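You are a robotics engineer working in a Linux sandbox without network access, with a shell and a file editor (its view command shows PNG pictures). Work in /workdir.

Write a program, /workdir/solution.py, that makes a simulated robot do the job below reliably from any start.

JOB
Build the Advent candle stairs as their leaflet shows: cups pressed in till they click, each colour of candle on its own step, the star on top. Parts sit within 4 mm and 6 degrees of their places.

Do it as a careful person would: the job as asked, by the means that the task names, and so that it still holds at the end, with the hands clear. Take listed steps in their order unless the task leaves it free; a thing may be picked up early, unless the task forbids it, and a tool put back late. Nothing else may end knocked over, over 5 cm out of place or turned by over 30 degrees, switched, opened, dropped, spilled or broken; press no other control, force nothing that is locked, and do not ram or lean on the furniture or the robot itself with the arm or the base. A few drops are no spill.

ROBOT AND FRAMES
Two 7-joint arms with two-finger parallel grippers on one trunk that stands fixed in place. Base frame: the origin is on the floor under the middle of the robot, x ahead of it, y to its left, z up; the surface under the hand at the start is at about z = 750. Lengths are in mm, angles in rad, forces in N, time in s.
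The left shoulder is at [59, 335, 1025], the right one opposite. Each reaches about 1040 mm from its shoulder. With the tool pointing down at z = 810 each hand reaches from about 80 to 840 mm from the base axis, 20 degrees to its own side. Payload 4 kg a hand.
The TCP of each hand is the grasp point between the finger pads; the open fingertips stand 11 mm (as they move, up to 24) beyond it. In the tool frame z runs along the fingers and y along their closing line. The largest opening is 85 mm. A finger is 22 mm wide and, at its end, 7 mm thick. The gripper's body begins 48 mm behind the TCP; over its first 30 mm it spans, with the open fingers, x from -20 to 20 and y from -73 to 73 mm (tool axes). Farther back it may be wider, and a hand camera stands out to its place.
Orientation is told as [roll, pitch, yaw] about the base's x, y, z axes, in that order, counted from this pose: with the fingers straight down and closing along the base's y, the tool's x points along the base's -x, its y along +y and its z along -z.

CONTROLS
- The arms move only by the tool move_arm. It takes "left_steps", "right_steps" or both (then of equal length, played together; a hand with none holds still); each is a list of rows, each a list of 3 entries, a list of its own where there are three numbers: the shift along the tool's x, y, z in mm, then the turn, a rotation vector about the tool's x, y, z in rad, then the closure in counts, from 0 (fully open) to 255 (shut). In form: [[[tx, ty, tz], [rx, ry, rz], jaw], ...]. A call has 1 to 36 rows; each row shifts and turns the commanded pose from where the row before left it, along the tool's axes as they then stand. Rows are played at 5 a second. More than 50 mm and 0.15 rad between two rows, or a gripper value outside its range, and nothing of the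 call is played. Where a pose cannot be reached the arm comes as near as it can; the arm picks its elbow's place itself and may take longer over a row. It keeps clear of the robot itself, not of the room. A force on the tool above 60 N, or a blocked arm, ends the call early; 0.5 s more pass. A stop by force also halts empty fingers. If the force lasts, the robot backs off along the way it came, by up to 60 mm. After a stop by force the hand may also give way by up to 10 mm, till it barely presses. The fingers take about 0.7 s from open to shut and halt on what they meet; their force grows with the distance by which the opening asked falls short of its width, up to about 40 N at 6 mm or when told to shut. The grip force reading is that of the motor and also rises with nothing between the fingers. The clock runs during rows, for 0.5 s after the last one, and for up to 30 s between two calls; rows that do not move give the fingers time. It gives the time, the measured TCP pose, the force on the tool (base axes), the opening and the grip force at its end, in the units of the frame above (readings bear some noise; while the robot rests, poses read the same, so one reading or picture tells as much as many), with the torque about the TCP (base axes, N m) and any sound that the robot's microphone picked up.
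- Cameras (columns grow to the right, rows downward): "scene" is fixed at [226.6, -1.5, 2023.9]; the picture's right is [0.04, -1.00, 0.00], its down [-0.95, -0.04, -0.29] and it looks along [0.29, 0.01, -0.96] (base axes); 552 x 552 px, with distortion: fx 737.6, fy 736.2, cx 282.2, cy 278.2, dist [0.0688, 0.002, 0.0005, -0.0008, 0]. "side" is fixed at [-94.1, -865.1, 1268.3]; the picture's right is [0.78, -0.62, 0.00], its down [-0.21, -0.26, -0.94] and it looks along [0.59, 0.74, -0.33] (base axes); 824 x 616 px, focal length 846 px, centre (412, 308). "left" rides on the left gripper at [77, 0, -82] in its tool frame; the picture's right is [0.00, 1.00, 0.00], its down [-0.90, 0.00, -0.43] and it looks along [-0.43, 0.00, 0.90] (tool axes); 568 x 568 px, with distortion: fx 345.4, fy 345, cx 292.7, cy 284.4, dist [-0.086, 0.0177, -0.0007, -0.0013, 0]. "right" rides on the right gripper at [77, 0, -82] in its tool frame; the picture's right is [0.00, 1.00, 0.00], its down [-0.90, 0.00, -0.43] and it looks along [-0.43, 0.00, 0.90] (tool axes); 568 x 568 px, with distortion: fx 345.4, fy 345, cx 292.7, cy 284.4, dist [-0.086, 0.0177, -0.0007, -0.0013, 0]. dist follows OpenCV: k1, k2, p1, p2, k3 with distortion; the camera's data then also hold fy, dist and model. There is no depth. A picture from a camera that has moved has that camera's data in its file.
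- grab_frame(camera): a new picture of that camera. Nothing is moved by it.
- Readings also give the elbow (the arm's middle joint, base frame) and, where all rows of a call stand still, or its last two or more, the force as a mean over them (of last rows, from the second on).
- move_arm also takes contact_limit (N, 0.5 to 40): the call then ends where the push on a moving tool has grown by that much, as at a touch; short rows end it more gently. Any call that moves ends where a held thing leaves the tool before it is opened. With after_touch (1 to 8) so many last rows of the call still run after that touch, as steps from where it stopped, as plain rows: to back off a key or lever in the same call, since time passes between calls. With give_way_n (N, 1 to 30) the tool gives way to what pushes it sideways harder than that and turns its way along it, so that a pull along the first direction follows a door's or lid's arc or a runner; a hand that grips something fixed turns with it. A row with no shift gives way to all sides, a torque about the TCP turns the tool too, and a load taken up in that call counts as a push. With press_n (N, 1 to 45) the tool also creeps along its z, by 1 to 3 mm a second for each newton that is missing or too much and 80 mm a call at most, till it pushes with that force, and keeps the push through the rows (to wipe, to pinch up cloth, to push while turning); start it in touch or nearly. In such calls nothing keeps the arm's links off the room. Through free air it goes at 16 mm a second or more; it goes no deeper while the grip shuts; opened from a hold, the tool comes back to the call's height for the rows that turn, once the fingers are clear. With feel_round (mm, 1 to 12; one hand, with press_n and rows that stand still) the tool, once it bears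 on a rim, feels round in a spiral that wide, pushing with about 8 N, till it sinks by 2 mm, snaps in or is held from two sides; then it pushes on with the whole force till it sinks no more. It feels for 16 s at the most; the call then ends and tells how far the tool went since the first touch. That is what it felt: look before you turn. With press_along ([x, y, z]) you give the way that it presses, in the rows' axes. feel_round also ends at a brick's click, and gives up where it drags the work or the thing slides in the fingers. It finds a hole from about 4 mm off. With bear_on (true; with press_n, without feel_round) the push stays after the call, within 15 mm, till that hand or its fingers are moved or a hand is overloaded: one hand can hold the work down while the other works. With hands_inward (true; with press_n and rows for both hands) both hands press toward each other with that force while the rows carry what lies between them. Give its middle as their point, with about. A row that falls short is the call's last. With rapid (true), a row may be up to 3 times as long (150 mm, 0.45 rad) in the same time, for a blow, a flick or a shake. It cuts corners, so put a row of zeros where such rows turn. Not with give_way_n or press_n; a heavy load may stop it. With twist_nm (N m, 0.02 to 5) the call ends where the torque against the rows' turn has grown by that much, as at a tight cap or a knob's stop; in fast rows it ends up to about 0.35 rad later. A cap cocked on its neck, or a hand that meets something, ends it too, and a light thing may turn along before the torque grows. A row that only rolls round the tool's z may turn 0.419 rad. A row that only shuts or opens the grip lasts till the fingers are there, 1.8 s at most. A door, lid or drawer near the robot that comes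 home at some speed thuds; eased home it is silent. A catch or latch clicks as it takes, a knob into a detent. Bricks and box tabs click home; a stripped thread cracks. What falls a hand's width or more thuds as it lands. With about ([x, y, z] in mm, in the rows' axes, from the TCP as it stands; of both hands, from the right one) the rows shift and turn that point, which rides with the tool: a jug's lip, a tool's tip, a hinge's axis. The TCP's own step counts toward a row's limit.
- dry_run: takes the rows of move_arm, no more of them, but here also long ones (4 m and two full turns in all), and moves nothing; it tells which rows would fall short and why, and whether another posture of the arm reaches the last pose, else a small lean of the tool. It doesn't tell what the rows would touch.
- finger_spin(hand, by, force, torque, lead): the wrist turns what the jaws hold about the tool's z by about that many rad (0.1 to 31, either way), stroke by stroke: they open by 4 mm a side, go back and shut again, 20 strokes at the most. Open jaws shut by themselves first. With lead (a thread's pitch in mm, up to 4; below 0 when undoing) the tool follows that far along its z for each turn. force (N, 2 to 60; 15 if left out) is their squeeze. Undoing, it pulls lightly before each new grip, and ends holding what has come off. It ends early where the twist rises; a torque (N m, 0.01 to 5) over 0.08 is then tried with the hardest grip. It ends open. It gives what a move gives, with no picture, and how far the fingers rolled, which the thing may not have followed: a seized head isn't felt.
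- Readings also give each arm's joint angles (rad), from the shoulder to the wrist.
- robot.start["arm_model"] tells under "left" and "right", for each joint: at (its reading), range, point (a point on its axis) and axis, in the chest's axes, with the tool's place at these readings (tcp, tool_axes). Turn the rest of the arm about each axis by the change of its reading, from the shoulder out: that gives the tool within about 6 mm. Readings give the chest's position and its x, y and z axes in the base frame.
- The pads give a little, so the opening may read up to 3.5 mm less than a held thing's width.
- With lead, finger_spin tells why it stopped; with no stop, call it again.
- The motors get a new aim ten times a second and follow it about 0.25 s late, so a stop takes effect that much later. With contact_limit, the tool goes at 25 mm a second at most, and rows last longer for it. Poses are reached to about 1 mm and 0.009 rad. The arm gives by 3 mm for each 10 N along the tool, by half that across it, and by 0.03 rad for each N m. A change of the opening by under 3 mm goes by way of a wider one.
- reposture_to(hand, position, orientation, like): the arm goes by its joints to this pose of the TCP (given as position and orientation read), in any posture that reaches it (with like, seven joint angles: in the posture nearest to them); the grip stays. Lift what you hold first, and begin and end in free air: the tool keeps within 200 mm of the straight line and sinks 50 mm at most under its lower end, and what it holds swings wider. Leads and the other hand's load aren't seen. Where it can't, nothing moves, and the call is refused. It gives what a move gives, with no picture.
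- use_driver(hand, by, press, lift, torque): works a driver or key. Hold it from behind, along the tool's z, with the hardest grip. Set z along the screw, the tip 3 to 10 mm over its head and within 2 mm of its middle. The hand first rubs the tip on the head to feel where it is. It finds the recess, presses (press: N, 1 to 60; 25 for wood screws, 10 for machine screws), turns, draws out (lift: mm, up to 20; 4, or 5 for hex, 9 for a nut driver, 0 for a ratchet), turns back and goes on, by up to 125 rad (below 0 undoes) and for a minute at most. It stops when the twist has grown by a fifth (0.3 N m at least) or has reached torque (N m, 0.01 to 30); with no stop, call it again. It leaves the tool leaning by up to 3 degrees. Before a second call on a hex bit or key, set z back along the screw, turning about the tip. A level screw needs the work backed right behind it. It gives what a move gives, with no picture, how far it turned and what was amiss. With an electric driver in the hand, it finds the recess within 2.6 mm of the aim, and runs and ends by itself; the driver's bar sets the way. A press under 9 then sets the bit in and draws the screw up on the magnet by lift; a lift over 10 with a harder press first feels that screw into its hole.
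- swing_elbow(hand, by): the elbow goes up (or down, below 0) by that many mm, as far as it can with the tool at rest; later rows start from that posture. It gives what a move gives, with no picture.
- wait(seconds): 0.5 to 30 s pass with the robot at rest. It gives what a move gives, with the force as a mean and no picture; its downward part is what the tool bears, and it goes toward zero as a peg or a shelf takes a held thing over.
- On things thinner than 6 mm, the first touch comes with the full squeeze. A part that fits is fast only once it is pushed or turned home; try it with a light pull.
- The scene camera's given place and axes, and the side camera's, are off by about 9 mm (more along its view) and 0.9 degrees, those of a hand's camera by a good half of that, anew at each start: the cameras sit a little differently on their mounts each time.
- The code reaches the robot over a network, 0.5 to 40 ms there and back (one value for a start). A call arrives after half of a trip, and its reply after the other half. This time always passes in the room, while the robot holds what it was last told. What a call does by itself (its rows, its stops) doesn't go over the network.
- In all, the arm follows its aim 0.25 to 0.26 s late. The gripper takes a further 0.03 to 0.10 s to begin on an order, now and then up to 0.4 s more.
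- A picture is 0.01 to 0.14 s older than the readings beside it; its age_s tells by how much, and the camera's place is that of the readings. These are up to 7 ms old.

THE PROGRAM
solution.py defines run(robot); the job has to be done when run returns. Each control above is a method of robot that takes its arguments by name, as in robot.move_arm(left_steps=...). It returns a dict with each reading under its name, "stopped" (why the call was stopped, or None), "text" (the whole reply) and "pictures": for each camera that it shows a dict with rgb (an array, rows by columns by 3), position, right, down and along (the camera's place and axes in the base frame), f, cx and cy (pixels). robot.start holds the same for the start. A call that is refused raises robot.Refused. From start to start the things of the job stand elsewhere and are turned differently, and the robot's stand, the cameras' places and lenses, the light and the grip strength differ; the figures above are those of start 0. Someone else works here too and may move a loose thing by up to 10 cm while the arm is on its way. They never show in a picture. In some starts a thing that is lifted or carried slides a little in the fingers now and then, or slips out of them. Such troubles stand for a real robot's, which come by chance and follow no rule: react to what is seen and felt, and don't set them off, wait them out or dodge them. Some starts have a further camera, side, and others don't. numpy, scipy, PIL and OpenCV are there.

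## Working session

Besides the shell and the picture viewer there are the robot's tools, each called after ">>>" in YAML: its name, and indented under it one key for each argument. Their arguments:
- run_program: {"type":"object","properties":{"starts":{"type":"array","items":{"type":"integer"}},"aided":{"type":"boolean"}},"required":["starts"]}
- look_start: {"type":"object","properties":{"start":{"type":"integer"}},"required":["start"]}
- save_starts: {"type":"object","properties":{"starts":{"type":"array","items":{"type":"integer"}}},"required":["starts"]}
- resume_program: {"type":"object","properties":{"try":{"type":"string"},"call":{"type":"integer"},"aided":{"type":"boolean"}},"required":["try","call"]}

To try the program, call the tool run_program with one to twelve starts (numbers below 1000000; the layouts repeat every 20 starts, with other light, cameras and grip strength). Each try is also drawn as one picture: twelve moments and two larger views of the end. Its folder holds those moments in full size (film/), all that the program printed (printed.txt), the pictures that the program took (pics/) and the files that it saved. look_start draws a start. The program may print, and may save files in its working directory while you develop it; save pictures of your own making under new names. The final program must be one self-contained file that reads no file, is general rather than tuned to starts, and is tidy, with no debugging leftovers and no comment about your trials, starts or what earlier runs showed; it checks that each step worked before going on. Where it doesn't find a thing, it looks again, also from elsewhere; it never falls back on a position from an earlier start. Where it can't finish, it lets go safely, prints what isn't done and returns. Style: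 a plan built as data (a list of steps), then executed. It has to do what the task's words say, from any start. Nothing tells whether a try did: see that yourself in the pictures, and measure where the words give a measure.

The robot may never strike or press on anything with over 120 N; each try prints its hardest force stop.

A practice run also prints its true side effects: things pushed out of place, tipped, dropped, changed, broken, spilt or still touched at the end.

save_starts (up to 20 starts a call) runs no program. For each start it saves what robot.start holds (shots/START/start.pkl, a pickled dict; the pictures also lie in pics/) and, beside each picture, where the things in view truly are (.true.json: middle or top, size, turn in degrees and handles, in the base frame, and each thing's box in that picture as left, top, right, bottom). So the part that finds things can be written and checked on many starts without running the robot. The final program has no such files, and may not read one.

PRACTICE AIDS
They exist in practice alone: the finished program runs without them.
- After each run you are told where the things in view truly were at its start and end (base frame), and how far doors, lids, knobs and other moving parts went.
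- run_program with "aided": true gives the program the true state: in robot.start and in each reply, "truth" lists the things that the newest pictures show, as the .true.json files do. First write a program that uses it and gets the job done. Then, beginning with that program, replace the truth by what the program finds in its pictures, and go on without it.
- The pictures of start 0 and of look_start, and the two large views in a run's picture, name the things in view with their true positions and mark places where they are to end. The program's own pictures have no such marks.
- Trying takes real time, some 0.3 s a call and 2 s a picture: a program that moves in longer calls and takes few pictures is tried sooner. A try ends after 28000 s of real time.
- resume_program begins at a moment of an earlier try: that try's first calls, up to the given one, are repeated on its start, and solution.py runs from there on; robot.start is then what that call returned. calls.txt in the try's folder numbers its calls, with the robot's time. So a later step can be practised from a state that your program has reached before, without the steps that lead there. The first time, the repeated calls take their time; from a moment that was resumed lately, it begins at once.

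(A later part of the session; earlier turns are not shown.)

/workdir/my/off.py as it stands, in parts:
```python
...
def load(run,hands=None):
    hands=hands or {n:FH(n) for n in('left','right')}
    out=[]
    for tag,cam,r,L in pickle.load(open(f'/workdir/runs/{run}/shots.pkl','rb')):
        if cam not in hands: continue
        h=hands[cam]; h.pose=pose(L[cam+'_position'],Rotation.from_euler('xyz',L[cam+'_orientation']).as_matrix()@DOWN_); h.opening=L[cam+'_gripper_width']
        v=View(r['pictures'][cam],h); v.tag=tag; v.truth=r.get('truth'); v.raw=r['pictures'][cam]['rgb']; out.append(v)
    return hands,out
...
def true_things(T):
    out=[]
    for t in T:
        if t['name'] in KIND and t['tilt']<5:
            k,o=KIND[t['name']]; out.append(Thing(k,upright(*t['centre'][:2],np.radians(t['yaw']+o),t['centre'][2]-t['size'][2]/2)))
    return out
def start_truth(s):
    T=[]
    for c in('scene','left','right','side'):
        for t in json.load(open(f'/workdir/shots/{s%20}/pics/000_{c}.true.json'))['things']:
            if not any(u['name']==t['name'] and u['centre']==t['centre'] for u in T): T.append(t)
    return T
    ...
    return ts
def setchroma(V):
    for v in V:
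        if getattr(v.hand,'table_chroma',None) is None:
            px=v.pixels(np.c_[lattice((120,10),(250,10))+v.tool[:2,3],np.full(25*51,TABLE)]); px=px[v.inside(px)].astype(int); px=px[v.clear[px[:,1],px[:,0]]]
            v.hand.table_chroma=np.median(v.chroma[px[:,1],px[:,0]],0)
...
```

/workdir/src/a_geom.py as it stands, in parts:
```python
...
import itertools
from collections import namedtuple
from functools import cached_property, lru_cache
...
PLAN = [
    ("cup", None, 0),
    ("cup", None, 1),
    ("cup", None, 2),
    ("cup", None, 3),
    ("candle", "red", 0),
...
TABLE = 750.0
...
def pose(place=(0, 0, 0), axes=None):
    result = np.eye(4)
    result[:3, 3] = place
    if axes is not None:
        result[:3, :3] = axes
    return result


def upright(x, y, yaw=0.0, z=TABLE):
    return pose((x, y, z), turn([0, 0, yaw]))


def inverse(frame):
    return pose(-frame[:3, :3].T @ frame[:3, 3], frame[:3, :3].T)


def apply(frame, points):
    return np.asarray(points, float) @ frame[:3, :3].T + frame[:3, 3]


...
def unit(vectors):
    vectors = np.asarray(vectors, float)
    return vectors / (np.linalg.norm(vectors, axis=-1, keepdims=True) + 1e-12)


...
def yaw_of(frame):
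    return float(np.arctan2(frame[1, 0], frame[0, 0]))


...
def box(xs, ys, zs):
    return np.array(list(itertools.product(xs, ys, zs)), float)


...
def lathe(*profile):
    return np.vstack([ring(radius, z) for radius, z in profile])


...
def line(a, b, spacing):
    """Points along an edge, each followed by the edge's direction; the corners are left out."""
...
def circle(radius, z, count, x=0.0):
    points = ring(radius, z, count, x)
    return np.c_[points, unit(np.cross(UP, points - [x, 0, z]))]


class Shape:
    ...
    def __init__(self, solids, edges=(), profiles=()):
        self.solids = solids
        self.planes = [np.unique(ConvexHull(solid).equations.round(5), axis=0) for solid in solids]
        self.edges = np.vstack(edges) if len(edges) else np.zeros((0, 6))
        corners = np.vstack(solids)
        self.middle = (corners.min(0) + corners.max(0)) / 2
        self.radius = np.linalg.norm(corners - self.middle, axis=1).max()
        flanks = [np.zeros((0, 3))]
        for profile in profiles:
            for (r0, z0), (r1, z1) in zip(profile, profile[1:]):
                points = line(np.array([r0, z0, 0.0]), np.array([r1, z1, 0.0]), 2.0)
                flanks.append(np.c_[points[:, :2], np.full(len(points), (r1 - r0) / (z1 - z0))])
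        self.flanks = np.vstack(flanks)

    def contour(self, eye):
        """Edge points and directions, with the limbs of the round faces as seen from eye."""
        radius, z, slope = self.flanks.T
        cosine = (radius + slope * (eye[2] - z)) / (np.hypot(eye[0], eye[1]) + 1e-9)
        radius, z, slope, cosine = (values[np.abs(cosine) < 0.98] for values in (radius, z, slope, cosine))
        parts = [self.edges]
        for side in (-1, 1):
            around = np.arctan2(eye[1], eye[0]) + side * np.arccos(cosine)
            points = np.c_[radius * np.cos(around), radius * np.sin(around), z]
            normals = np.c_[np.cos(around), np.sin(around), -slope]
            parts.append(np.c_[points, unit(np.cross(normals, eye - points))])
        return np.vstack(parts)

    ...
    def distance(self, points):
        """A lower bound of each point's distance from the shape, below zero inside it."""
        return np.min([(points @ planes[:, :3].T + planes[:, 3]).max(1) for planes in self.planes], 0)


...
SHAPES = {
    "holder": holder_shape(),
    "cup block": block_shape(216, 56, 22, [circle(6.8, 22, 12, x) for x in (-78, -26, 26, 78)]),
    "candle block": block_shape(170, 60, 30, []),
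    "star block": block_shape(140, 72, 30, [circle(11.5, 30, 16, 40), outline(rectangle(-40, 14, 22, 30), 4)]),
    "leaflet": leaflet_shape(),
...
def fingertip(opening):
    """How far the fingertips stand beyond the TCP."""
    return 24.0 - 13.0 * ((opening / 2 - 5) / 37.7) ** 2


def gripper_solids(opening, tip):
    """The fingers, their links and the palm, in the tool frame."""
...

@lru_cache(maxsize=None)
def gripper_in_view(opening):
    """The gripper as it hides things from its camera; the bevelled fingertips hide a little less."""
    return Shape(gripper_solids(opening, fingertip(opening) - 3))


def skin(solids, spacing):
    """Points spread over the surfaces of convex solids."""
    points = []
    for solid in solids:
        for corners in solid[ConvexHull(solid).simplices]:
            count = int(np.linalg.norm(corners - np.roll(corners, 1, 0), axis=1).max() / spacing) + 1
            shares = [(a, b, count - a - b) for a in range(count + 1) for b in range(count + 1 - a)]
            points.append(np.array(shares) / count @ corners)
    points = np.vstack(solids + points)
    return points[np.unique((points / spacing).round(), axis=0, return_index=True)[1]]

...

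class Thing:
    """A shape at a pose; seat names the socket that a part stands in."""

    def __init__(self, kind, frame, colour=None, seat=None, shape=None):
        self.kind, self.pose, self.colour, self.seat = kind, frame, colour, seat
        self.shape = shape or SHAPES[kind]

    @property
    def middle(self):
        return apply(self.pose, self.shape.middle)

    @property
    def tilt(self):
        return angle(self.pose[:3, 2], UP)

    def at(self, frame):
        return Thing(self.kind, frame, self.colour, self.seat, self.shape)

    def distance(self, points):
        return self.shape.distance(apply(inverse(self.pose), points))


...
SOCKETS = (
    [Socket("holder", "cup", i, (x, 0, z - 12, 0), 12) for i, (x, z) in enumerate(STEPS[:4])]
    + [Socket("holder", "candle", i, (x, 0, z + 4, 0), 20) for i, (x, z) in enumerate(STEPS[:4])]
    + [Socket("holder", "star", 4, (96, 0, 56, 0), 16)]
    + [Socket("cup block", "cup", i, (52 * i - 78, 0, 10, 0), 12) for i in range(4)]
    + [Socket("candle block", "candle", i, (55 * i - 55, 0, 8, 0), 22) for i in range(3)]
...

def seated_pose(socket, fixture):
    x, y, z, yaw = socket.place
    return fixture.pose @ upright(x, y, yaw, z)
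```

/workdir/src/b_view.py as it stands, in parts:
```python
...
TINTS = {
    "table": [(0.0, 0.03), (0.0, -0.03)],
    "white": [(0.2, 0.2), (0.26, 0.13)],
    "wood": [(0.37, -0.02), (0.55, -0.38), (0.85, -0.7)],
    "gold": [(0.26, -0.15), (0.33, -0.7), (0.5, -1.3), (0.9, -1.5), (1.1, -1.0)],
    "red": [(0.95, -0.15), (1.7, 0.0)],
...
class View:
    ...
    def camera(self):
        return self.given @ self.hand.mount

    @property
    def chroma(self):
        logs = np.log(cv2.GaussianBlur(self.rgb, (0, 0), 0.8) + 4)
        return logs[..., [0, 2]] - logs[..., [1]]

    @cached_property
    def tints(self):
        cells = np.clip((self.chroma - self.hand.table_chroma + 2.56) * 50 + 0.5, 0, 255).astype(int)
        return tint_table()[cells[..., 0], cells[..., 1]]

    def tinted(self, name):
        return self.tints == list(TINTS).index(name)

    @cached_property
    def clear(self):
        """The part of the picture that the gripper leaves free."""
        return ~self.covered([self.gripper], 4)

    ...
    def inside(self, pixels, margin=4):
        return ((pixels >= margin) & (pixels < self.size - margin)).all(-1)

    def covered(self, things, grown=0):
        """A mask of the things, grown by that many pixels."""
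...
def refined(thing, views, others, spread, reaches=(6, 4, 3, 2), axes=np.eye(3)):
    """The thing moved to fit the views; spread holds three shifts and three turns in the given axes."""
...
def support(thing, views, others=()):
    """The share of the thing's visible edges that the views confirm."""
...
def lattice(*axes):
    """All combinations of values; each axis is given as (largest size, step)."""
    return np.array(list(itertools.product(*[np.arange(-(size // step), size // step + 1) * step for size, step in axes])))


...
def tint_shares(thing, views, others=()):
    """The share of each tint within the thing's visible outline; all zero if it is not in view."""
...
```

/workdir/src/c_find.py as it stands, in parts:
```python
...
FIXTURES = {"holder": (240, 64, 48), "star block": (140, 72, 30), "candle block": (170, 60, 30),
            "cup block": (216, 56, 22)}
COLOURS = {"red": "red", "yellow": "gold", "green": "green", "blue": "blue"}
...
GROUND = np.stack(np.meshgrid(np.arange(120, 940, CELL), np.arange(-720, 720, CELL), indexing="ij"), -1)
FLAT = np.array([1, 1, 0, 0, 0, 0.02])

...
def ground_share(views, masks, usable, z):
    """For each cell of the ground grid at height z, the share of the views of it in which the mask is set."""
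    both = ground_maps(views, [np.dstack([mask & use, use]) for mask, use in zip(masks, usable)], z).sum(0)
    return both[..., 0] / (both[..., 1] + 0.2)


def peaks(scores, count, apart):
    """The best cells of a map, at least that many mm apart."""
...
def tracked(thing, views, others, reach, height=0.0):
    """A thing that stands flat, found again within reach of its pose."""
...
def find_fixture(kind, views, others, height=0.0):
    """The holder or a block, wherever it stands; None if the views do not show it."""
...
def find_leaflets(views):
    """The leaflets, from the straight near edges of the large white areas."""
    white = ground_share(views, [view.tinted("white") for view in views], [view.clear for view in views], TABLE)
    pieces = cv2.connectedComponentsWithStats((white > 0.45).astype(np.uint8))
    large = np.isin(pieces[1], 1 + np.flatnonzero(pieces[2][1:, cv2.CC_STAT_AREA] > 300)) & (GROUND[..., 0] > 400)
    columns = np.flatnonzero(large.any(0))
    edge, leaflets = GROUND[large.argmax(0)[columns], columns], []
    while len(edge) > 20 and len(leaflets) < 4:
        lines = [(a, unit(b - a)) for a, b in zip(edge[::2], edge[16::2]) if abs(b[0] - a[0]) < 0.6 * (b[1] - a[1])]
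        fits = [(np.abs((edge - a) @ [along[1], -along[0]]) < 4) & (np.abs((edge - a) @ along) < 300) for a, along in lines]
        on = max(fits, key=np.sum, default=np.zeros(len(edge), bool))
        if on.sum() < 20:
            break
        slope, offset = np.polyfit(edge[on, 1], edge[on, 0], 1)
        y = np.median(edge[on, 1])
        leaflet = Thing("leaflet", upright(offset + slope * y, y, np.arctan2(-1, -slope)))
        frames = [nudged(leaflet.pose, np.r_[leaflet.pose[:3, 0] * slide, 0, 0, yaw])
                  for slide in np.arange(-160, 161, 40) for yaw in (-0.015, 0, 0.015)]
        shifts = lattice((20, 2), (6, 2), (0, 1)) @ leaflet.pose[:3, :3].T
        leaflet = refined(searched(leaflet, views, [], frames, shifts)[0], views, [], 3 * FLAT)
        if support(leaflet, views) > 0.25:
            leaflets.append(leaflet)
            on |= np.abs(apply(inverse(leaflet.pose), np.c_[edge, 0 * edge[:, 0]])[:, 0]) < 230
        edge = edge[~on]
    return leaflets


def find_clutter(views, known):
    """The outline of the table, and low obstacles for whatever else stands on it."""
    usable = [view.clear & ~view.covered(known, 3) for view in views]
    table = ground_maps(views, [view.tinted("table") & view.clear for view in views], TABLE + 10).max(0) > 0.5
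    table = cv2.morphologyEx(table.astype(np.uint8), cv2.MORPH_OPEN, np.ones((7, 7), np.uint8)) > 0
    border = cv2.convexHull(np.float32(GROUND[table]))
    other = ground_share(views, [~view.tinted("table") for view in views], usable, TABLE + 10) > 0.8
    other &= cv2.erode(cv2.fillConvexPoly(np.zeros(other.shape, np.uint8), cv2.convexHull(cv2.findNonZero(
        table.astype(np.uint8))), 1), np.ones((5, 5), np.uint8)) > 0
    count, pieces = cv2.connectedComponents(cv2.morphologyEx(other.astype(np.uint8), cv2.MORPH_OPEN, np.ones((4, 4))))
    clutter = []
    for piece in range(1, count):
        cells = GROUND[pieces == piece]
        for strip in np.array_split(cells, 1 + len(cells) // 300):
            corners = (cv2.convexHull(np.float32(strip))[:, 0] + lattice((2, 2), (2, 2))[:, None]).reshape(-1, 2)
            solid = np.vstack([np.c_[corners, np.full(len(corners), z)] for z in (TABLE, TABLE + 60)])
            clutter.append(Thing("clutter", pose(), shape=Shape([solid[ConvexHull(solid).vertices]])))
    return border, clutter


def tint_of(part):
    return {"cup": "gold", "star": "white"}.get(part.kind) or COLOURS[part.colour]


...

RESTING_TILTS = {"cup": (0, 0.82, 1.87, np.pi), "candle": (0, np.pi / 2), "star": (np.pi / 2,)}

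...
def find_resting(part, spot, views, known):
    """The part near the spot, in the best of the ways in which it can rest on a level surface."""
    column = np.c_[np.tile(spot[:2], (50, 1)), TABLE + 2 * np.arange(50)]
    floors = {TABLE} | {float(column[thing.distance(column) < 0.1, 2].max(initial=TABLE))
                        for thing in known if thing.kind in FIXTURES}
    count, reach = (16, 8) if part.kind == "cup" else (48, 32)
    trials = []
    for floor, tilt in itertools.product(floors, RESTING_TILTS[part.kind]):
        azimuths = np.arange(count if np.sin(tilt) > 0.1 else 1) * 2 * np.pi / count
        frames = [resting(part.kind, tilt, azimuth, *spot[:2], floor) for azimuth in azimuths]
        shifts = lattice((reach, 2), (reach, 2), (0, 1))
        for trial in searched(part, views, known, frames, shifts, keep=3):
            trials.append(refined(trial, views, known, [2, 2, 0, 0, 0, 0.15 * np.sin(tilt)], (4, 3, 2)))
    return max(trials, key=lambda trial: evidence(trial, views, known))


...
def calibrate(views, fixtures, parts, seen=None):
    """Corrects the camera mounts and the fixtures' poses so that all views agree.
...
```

View /workdir/my/t.png

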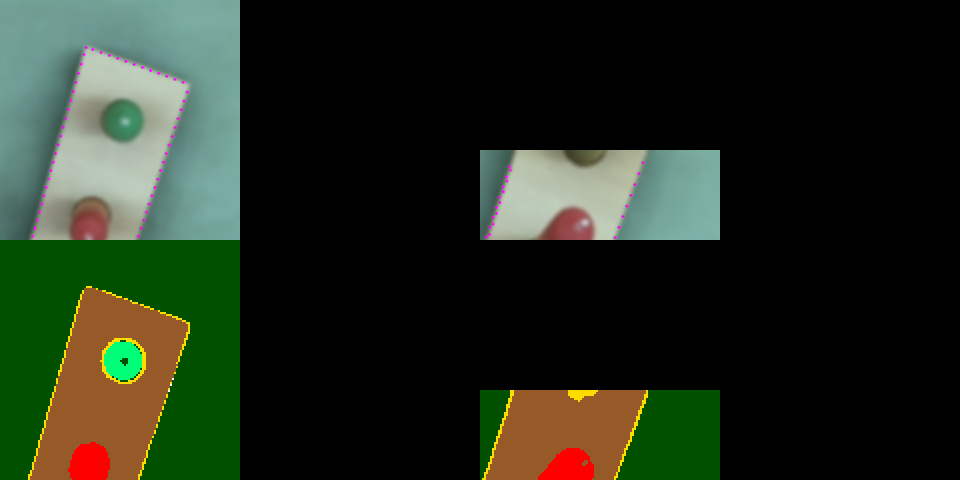

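```bash
cd /workdir; python3 - <<'E'
import re
p='src/a_geom.py'; s=open(p).read()
old=s[s.index("        flanks = [np.zeros((0, 3))]"):s.index("        for side in (-1, 1):\n            around")]
new='''        flanks, bends = [np.zeros((0, 3))], [np.zeros((0, 8))]
        for profile in profiles:
            slopes = [(r1 - r0) / (z1 - z0) for (r0, z0), (r1, z1) in zip(profile, profile[1:])]
            for start, end, slope in zip(profile, profile[1:], slopes):
                points = line(np.r_[start, 0.0], np.r_[end, 0.0], 2.0)
                flanks.append(np.c_[points[:, :2], np.full(len(points), slope)])
            for (radius, z), below, above in zip(profile[1:], slopes, slopes[1:]):
                bends.append(np.c_[circle(radius, z, 32), np.tile([below, above], (32, 1))])
        self.flanks, self.bends = np.vstack(flanks), np.vstack(bends)

    def contour(self, eye):
        """Edge points and directions, with the limbs of the round faces as seen from eye."""
        rays = eye - self.bends[:, :3]
        facing = (rays[:, :2] * unit(self.bends[:, :2])).sum(1)[:, None] - self.bends[:, 6:] * rays[:, 2:]
        parts = [self.edges, self.bends[facing.prod(1) < 0, :6]]
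        radius, z, slope = self.flanks.T
        cosine = (radius + slope * (eye[2] - z)) / (np.hypot(eye[0], eye[1]) + 1e-9)
        radius, z, slope, cosine = (values[np.abs(cosine) < 0.98] for values in (radius, z, slope, cosine))
'''
s=s.replace(old,new)
old=s[s.index("@lru_cache(maxsize=None)\ndef hand_skin"):s.index("class Thing:")]
new='''@lru_cache(maxsize=None)
def hand_skin(*openings):
    """Points on the gripper at these openings, on its camera and on the wrist, in the tool frame."""
    grippers = [gripper_solids(opening, fingertip(opening)) for opening in openings]
    fingers = [solid for solids in grippers for solid in solids[2::4]]
    camera, housing = box((40, 112), (-22, 22), (-128, -70)), box((0, 90), (-50, 50), (-190, -140))
    wrist = lathe((48, -140), (50, -360))
    return np.vstack([skin(fingers, 5), skin(grippers[-1] + [camera], 11), skin([housing, wrist], 20)])


@lru_cache(maxsize=None)
def part_skin(kind):
    return skin(SHAPES[kind].solids, 6)


'''
s=s.replace(old,new)
s=s.replace('''def seated_pose(socket, fixture):''','''def holder_socket(kind, index):
    return next(socket for socket in SOCKETS if socket[:3] == ("holder", kind, index))


def seated_pose(socket, fixture):''')
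open(p,'w').write(s)

p='src/b_view.py'; s=open(p).read()
s=s.replace('''    @cached_property
    def tints(self):''','''    def table_chroma(self):
        """The most common colour of the table below the hand."""
        ground = lattice((120, 10), (250, 10), (0, 1)) + [*self.tool[:2, 3], TABLE]
        pixels = self.pixels(ground)
        columns, rows = pixels[self.inside(pixels)].astype(int).T
        colours = self.chroma[rows, columns][self.clear[rows, columns]]
        alike = np.linalg.norm(colours[:, None] - colours, axis=2) < 0.06
        return np.median(colours[alike[alike.sum(1).argmax()]], 0)

    @cached_property
    def tints(self):''')
s=s.replace('''    def tinted(self, name):
        return self.tints == list(TINTS).index(name)''','''    def tinted(self, *names):
        return np.isin(self.tints, [list(TINTS).index(name) for name in names])''')
open(p,'w').write(s)

p='src/c_find.py'; s=open(p).read()
old=s[s.index("def tint_of(part):"):s.index("RESTING_TILTS =")]
new='''def tints_of(part):
    """The tints in which a part shows; brass also mirrors the white of the lamps."""
    return {"cup": ("gold", "white"), "star": ("white",)}.get(part.kind) or (COLOURS[part.colour],)


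def evidence(part, views, others):
    """How well edges and colours bear out a part at its pose, from 0 to 1."""
    shares = tint_shares(part, views, others)
    own = sum(shares[tint] for tint in tints_of(part)) / (0.12 if part.kind == "star" else 0.3)
    return min(1.0, own) * np.clip(1.3 - 3 * shares["table"], 0, 1) * support(part, views, others)


def likelihood(part, views, others):
    """The evidence for a loose part, less if it is one patch of a larger thing or rests in an unusual way."""
    strange, total = 0, 20
    for view in views:
        rim = view.covered([part], 7) & view.clear & ~view.covered([part, *others], 3)
        strange, total = strange + (rim & ~view.tinted("table")).sum(), total + rim.sum()
    return evidence(part, views, others) * (1 - 0.6 * strange / total) * (1 - 0.05 * part.tilt)


def find_seated(socket, fixture, views, others):
    """The part that stands in a socket, or None."""
    part = Thing(socket.kind, seated_pose(socket, fixture), seat=socket)
    if socket.kind == "candle":
        shares = tint_shares(part, views, others)
        part.colour = max(COLOURS, key=lambda colour: shares[COLOURS[colour]])
    part = refined(part, views, others, [0.5, 0.5, 0.5, 0.015, 0.015, 0], (3, 2))
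    return part if evidence(part, views, others) > 0.3 else None


def colour_spots(part, views, known, count):
    """Places where the views agree on something of the part's colour that the known things do not explain."""
    masks, usable = [], []
    for view in views:
        alike = [thing for thing in known if thing.kind not in FIXTURES]
        mask = view.tinted(*tints_of(part))
        if part.kind == "cup":
            mask = mask | (view.tinted("wood") & ~view.covered(known, 2))
        masks.append(mask)
        usable.append(view.clear & ~view.covered(alike, 2))
    heights = TABLE + np.arange(10, 110, 14)
    shares = np.array([ground_share(views, masks, usable, z) for z in heights]) ** 2
    shares = np.array([cv2.blur(share, (5, 5)) - 0.7 * cv2.blur(share, (21, 21)) for share in shares])
    shares *= np.linspace(1, 0.7, len(heights))[:, None, None] * WITHIN_REACH
    return [np.r_[GROUND[cell], heights[shares[(slice(None), *cell)].argmax()]]
            for cell in peaks(shares.max(0) - 0.06, count, 34)]


'''
s=s.replace(old,new)
s=s.replace("FLAT = np.array(","WITHIN_REACH = (GROUND[..., 0] > 170) & (GROUND[..., 0] < 800) & (np.abs(GROUND[..., 1]) < 660)\nFLAT = np.array(")
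s=s.replace("return max(trials, key=lambda trial: evidence(trial, views, known))","return max(trials, key=lambda trial: likelihood(trial, views, known))")
s=s.replace("> 300)) & (GROUND[..., 0] > 400)","> 300))\n    large &= (GROUND[..., 0] > 400) & (GROUND[..., 0] < 860)")
s=s.replace("if support(leaflet, views) > 0.25:","if support(leaflet, views) > 0.3:")
open(p,'w').write(s)
E
cat > src/d_scene.py <<'E'


# ---------------------------------------------------------------- what stands where

class Trouble(Exception):
    """Something is not as expected, so the table has to be looked over again."""


class Scene:
    """The holder, the blocks, the parts and the obstacles, as they were last seen."""

    def __init__(self):
        self.fixtures, self.parts, self.leaflets, self.clutter = {}, [], [], []
        self.clicked = set()

    def known(self, but=None):
        return [thing for thing in [*self.fixtures.values(), *self.parts, *self.leaflets] if thing is not but]

    def part_in(self, socket):
        return next((part for part in self.parts if part.seat == socket), None)

    def seat(self, socket):
        return seated_pose(socket, self.fixtures[socket.fixture])

    def free_sockets(self, kind):
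        return [socket for socket in SOCKETS if socket.kind == kind and socket.fixture != "holder"
                and socket.fixture in self.fixtures and not self.part_in(socket)]

    @property
    def level(self):
        """The height above which only the leaflets are in the way."""
        tops = [apply(thing.pose, np.vstack(thing.shape.solids))[:, 2].max()
                for thing in [*self.fixtures.values(), *self.parts]]
        return max([TABLE + 108, *tops]) + 25

    def crowding(self, points, but=None):
        """A cost that grows as the points come close to things; infinite if they touch one."""
        cost = 0.0 if points[:, 2].min() > TABLE + 0.5 else np.inf
        for thing in self.known(but) + self.clutter:
            near = points[np.linalg.norm(points - thing.middle, axis=1) < thing.shape.radius + 25]
            if len(near):
                gap = thing.distance(near).min() - {"leaflet": 8, "clutter": 2}.get(thing.kind, 0)
                cost += np.inf if gap < 0.5 else max(0.0, 12 / (gap + 0.5) - 0.7)
        return cost

    def follow(self, kind, views, others=()):
        """Finds a fixture again, near its last pose or else anywhere; its parts go with it."""
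        before = self.fixtures.get(kind)
        fixture = before and tracked(before, views, [*self.known(before), *others], 8)
        if not fixture or support(fixture, views, [*self.known(before), *others]) < 0.42:
            fixture = find_fixture(kind, views, [other for other in self.fixtures.values() if other is not before])
        if not fixture:
            return False
        self.fixtures[kind] = fixture
        for part in self.parts:
            if part.seat and part.seat.fixture == kind:
                part.pose = fixture.pose @ inverse(before.pose) @ part.pose
        return True

    def seated_parts(self, fixture, views):
        found = []
        for socket in SOCKETS:
            if socket in self.clicked and socket.fixture == fixture.kind:
                found.append(Thing(socket.kind, seated_pose(socket, fixture), seat=socket))
            elif socket.fixture == fixture.kind:
                part = find_seated(socket, fixture, views, self.known(self.fixtures[fixture.kind]) + [fixture] + found)
                found += [part] if part else []
        return found

    def add_loose(self, wanted, count, views):
        """Adds up to that many parts of one sort that lie or stand outside the sockets."""
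        known = self.known()
        trials = [find_resting(wanted, spot, views, known) for spot in colour_spots(wanted, views, known, count + 4)]
        for merit, part in sorted(((likelihood(part, views, known), part) for part in trials), key=lambda t: -t[0]):
            if count and merit > 0.33 and all(other.distance(part.middle[None])[0] > 3 for other in self.parts):
                self.parts.append(part)
                count -= 1

    def read(self, views, held):
        """Takes everything anew from views of the whole table; held lists the parts in the hands."""
        self.parts = []
        for kind in FIXTURES:
            if not self.follow(kind, views):
                self.fixtures.pop(kind, None)
        self.leaflets = self.leaflets or find_leaflets(views)
        for kind, fixture in list(self.fixtures.items()):
            ways = [fixture] + [fixture.at(fixture.pose @ upright(0, 0, np.pi, 0))] * (kind == "star block")
            self.fixtures[kind], seated = max(((way, self.seated_parts(way, views)) for way in ways),
                                              key=lambda pair: len(pair[1]))
            self.parts += seated
        for (kind, colour), needed in Counter(step[:2] for step in PLAN).items():
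            missing = needed - sum((part.kind, part.colour) == (kind, colour) for part in self.parts + held)
            if missing > 0:
                self.add_loose(Thing(kind, pose(), colour), missing, views)
        self.clutter = find_clutter(views, self.known())
E
sed -i 's/^from collections import namedtuple/from collections import Counter, namedtuple/' src/a_geom.py
python3 - <<'E'
p='/workdir/src/c_find.py'; s=open(p).read()
s=s.replace('''    """The outline of the table, and low obstacles for whatever else stands on it."""''','''    """Low obstacles for whatever else stands on the table."""''')
s=s.replace("    border = cv2.convexHull(np.float32(GROUND[table]))\n","")
s=s.replace("    return border, clutter","    return clutter")
open(p,'w').write(s)
p='/workdir/my/off.py'; s=open(p).read()
s=s[:s.index("def setchroma")]+'''def setchroma(V):
    for v in V:
        if getattr(v.hand,'table_chroma',None) is None: v.hand.table_chroma=v.table_chroma()
'''+s[s.index("PAL="):]
open(p,'w').write(s)
E
cat > my/t.py <<'E'
exec(open('my/off.py').read())
for s in map(int,sys.argv[1:]):
    t0=time.time()
    hands,V=load(f'004_start{s}'); setchroma(V)
    S=[v for v in V if v.tag=='survey']; C=[v for v in V if v.tag=='cal']
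    T=true_things(start_truth(s))
    h=find_fixture('holder',[S[2]],[],5) or find_fixture('holder',[S[3]],[],5); h=h.at(upright(*h.pose[:2,3],yaw_of(h.pose)))
    seen=[tracked(h,[v],[],24,8) for v in S+C]
    h=calibrate(S+C,[h],[],seen); h=calibrate(S+C,h,[])
    sc=Scene(); sc.fixtures['holder']=h[0]; sc.read(S,[])
    print(s,list(sc.fixtures),len(sc.leaflets),len(sc.clutter),round(time.time()-t0,1))
    print('  ',[(p.colour or p.kind,round(p.tilt,1),round(float(likelihood(p,S,sc.known(p))),2),round(float(min(np.linalg.norm(p.middle-t.middle) for t in T if t.kind==p.kind)),1)) for p in sc.parts])
    sc.add_loose(Thing('cup',pose()),2,S); print('   extra',[(p.middle,round(float(likelihood(p,S,sc.known(p))),2)) for p in sc.parts[9:]])
E
(python3 my/t.py 1 2 3 > /tmp/a.txt 2>&1 &  python3 my/t.py 4 5 6 > /tmp/b.txt 2>&1; wait); cat /tmp/a.txt /tmp/b.txt
```

```text
1 ['holder', 'star block', 'candle block', 'cup block'] 2 17 36.1
   [('yellow', 0.0, 0.75, 1.1), ('star', 0.0, 0.72, 1.3), ('blue', 0.0, 0.58, 2.3), ('red', 0.0, 0.6, 1.9), ('green', 0.0, 0.61, 1.8), ('cup', 0.0, 0.68, 0.6), ('cup', 0.0, 0.65, 1.6), ('cup', 0.0, 0.64, 0.5), ('cup', 0.0, 0.64, 0.8)]
   extra [(array([ 423.17, -486.55,  768.  ]), 0.39), (array([ 434.15, -390.59,  766.14]), 0.35)]
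2 ['holder', 'star block', 'candle block', 'cup block'] 3 12 28.3
   [('yellow', 0.0, 0.67, 0.5), ('star', 0.0, 0.61, 0.6), ('blue', 0.0, 0.69, 1.8), ('red', 0.0, 0.7, 1.5), ('green', 0.0, 0.66, 0.8), ('cup', 0.0, 0.68, 1.6), ('cup', 0.0, 0.64, 0.8), ('cup', 0.0, 0.64, 0.9), ('cup', 0.0, 0.63, 0.6)]
   extra []
3 ['holder', 'star block', 'candle block', 'cup block'] 2 13 31.4
   [('yellow', 0.0, 0.74, 0.6), ('star', 0.0, 0.64, 0.5), ('green', 0.0, 0.7, 1.0), ('red', 0.0, 0.66, 0.5), ('blue', 0.0, 0.62, 0.7), ('cup', 0.0, 0.65, 0.3), ('cup', 0.0, 0.64, 0.6), ('cup', 0.0, 0.61, 0.3), ('cup', 0.0, 0.58, 0.4)]
   extra []
4 ['holder', 'star block', 'candle block', 'cup block'] 3 13 33.0
   [('yellow', 0.0, 0.67, 1.2), ('star', 0.0, 0.68, 1.1), ('green', 0.0, 0.73, 0.8), ('red', 0.0, 0.67, 1.2), ('blue', 0.0, 0.73, 0.8), ('cup', 0.0, 0.67, 0.9), ('cup', 0.0, 0.66, 0.7), ('cup', 0.0, 0.66, 1.7), ('cup', 0.0, 0.62, 0.7)]
   extra [(array([ 377.44, -592.96,  766.14]), 0.52)]
5 ['holder', 'star block', 'candle block', 'cup block'] 2 14 26.1
   [('yellow', 0.0, 0.73, 0.8), ('star', 0.0, 0.62, 0.7), ('green', 0.0, 0.68, 0.8), ('red', 0.0, 0.71, 0.3), ('blue', 0.0, 0.71, 0.8), ('cup', 0.0, 0.66, 0.8), ('cup', 0.0, 0.65, 0.2), ('cup', 0.0, 0.63, 0.4), ('cup', 0.0, 0.58, 0.2)]
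   extra []
6 ['holder', 'star block', 'candle block', 'cup block'] 3 11 28.4
   [('yellow', 0.0, 0.7, 0.6), ('star', 0.0, 0.65, 1.1), ('blue', 0.0, 0.64, 0.4), ('red', 0.0, 0.63, 1.2), ('green', 0.0, 0.69, 0.4), ('cup', 0.0, 0.67, 0.6), ('cup', 0.0, 0.65, 0.6), ('cup', 0.0, 0.63, 0.8), ('cup', 0.0, 0.63, 0.8)]
   extra [(array([ 328.23, -592.97,  766.14]), 0.49)]
```

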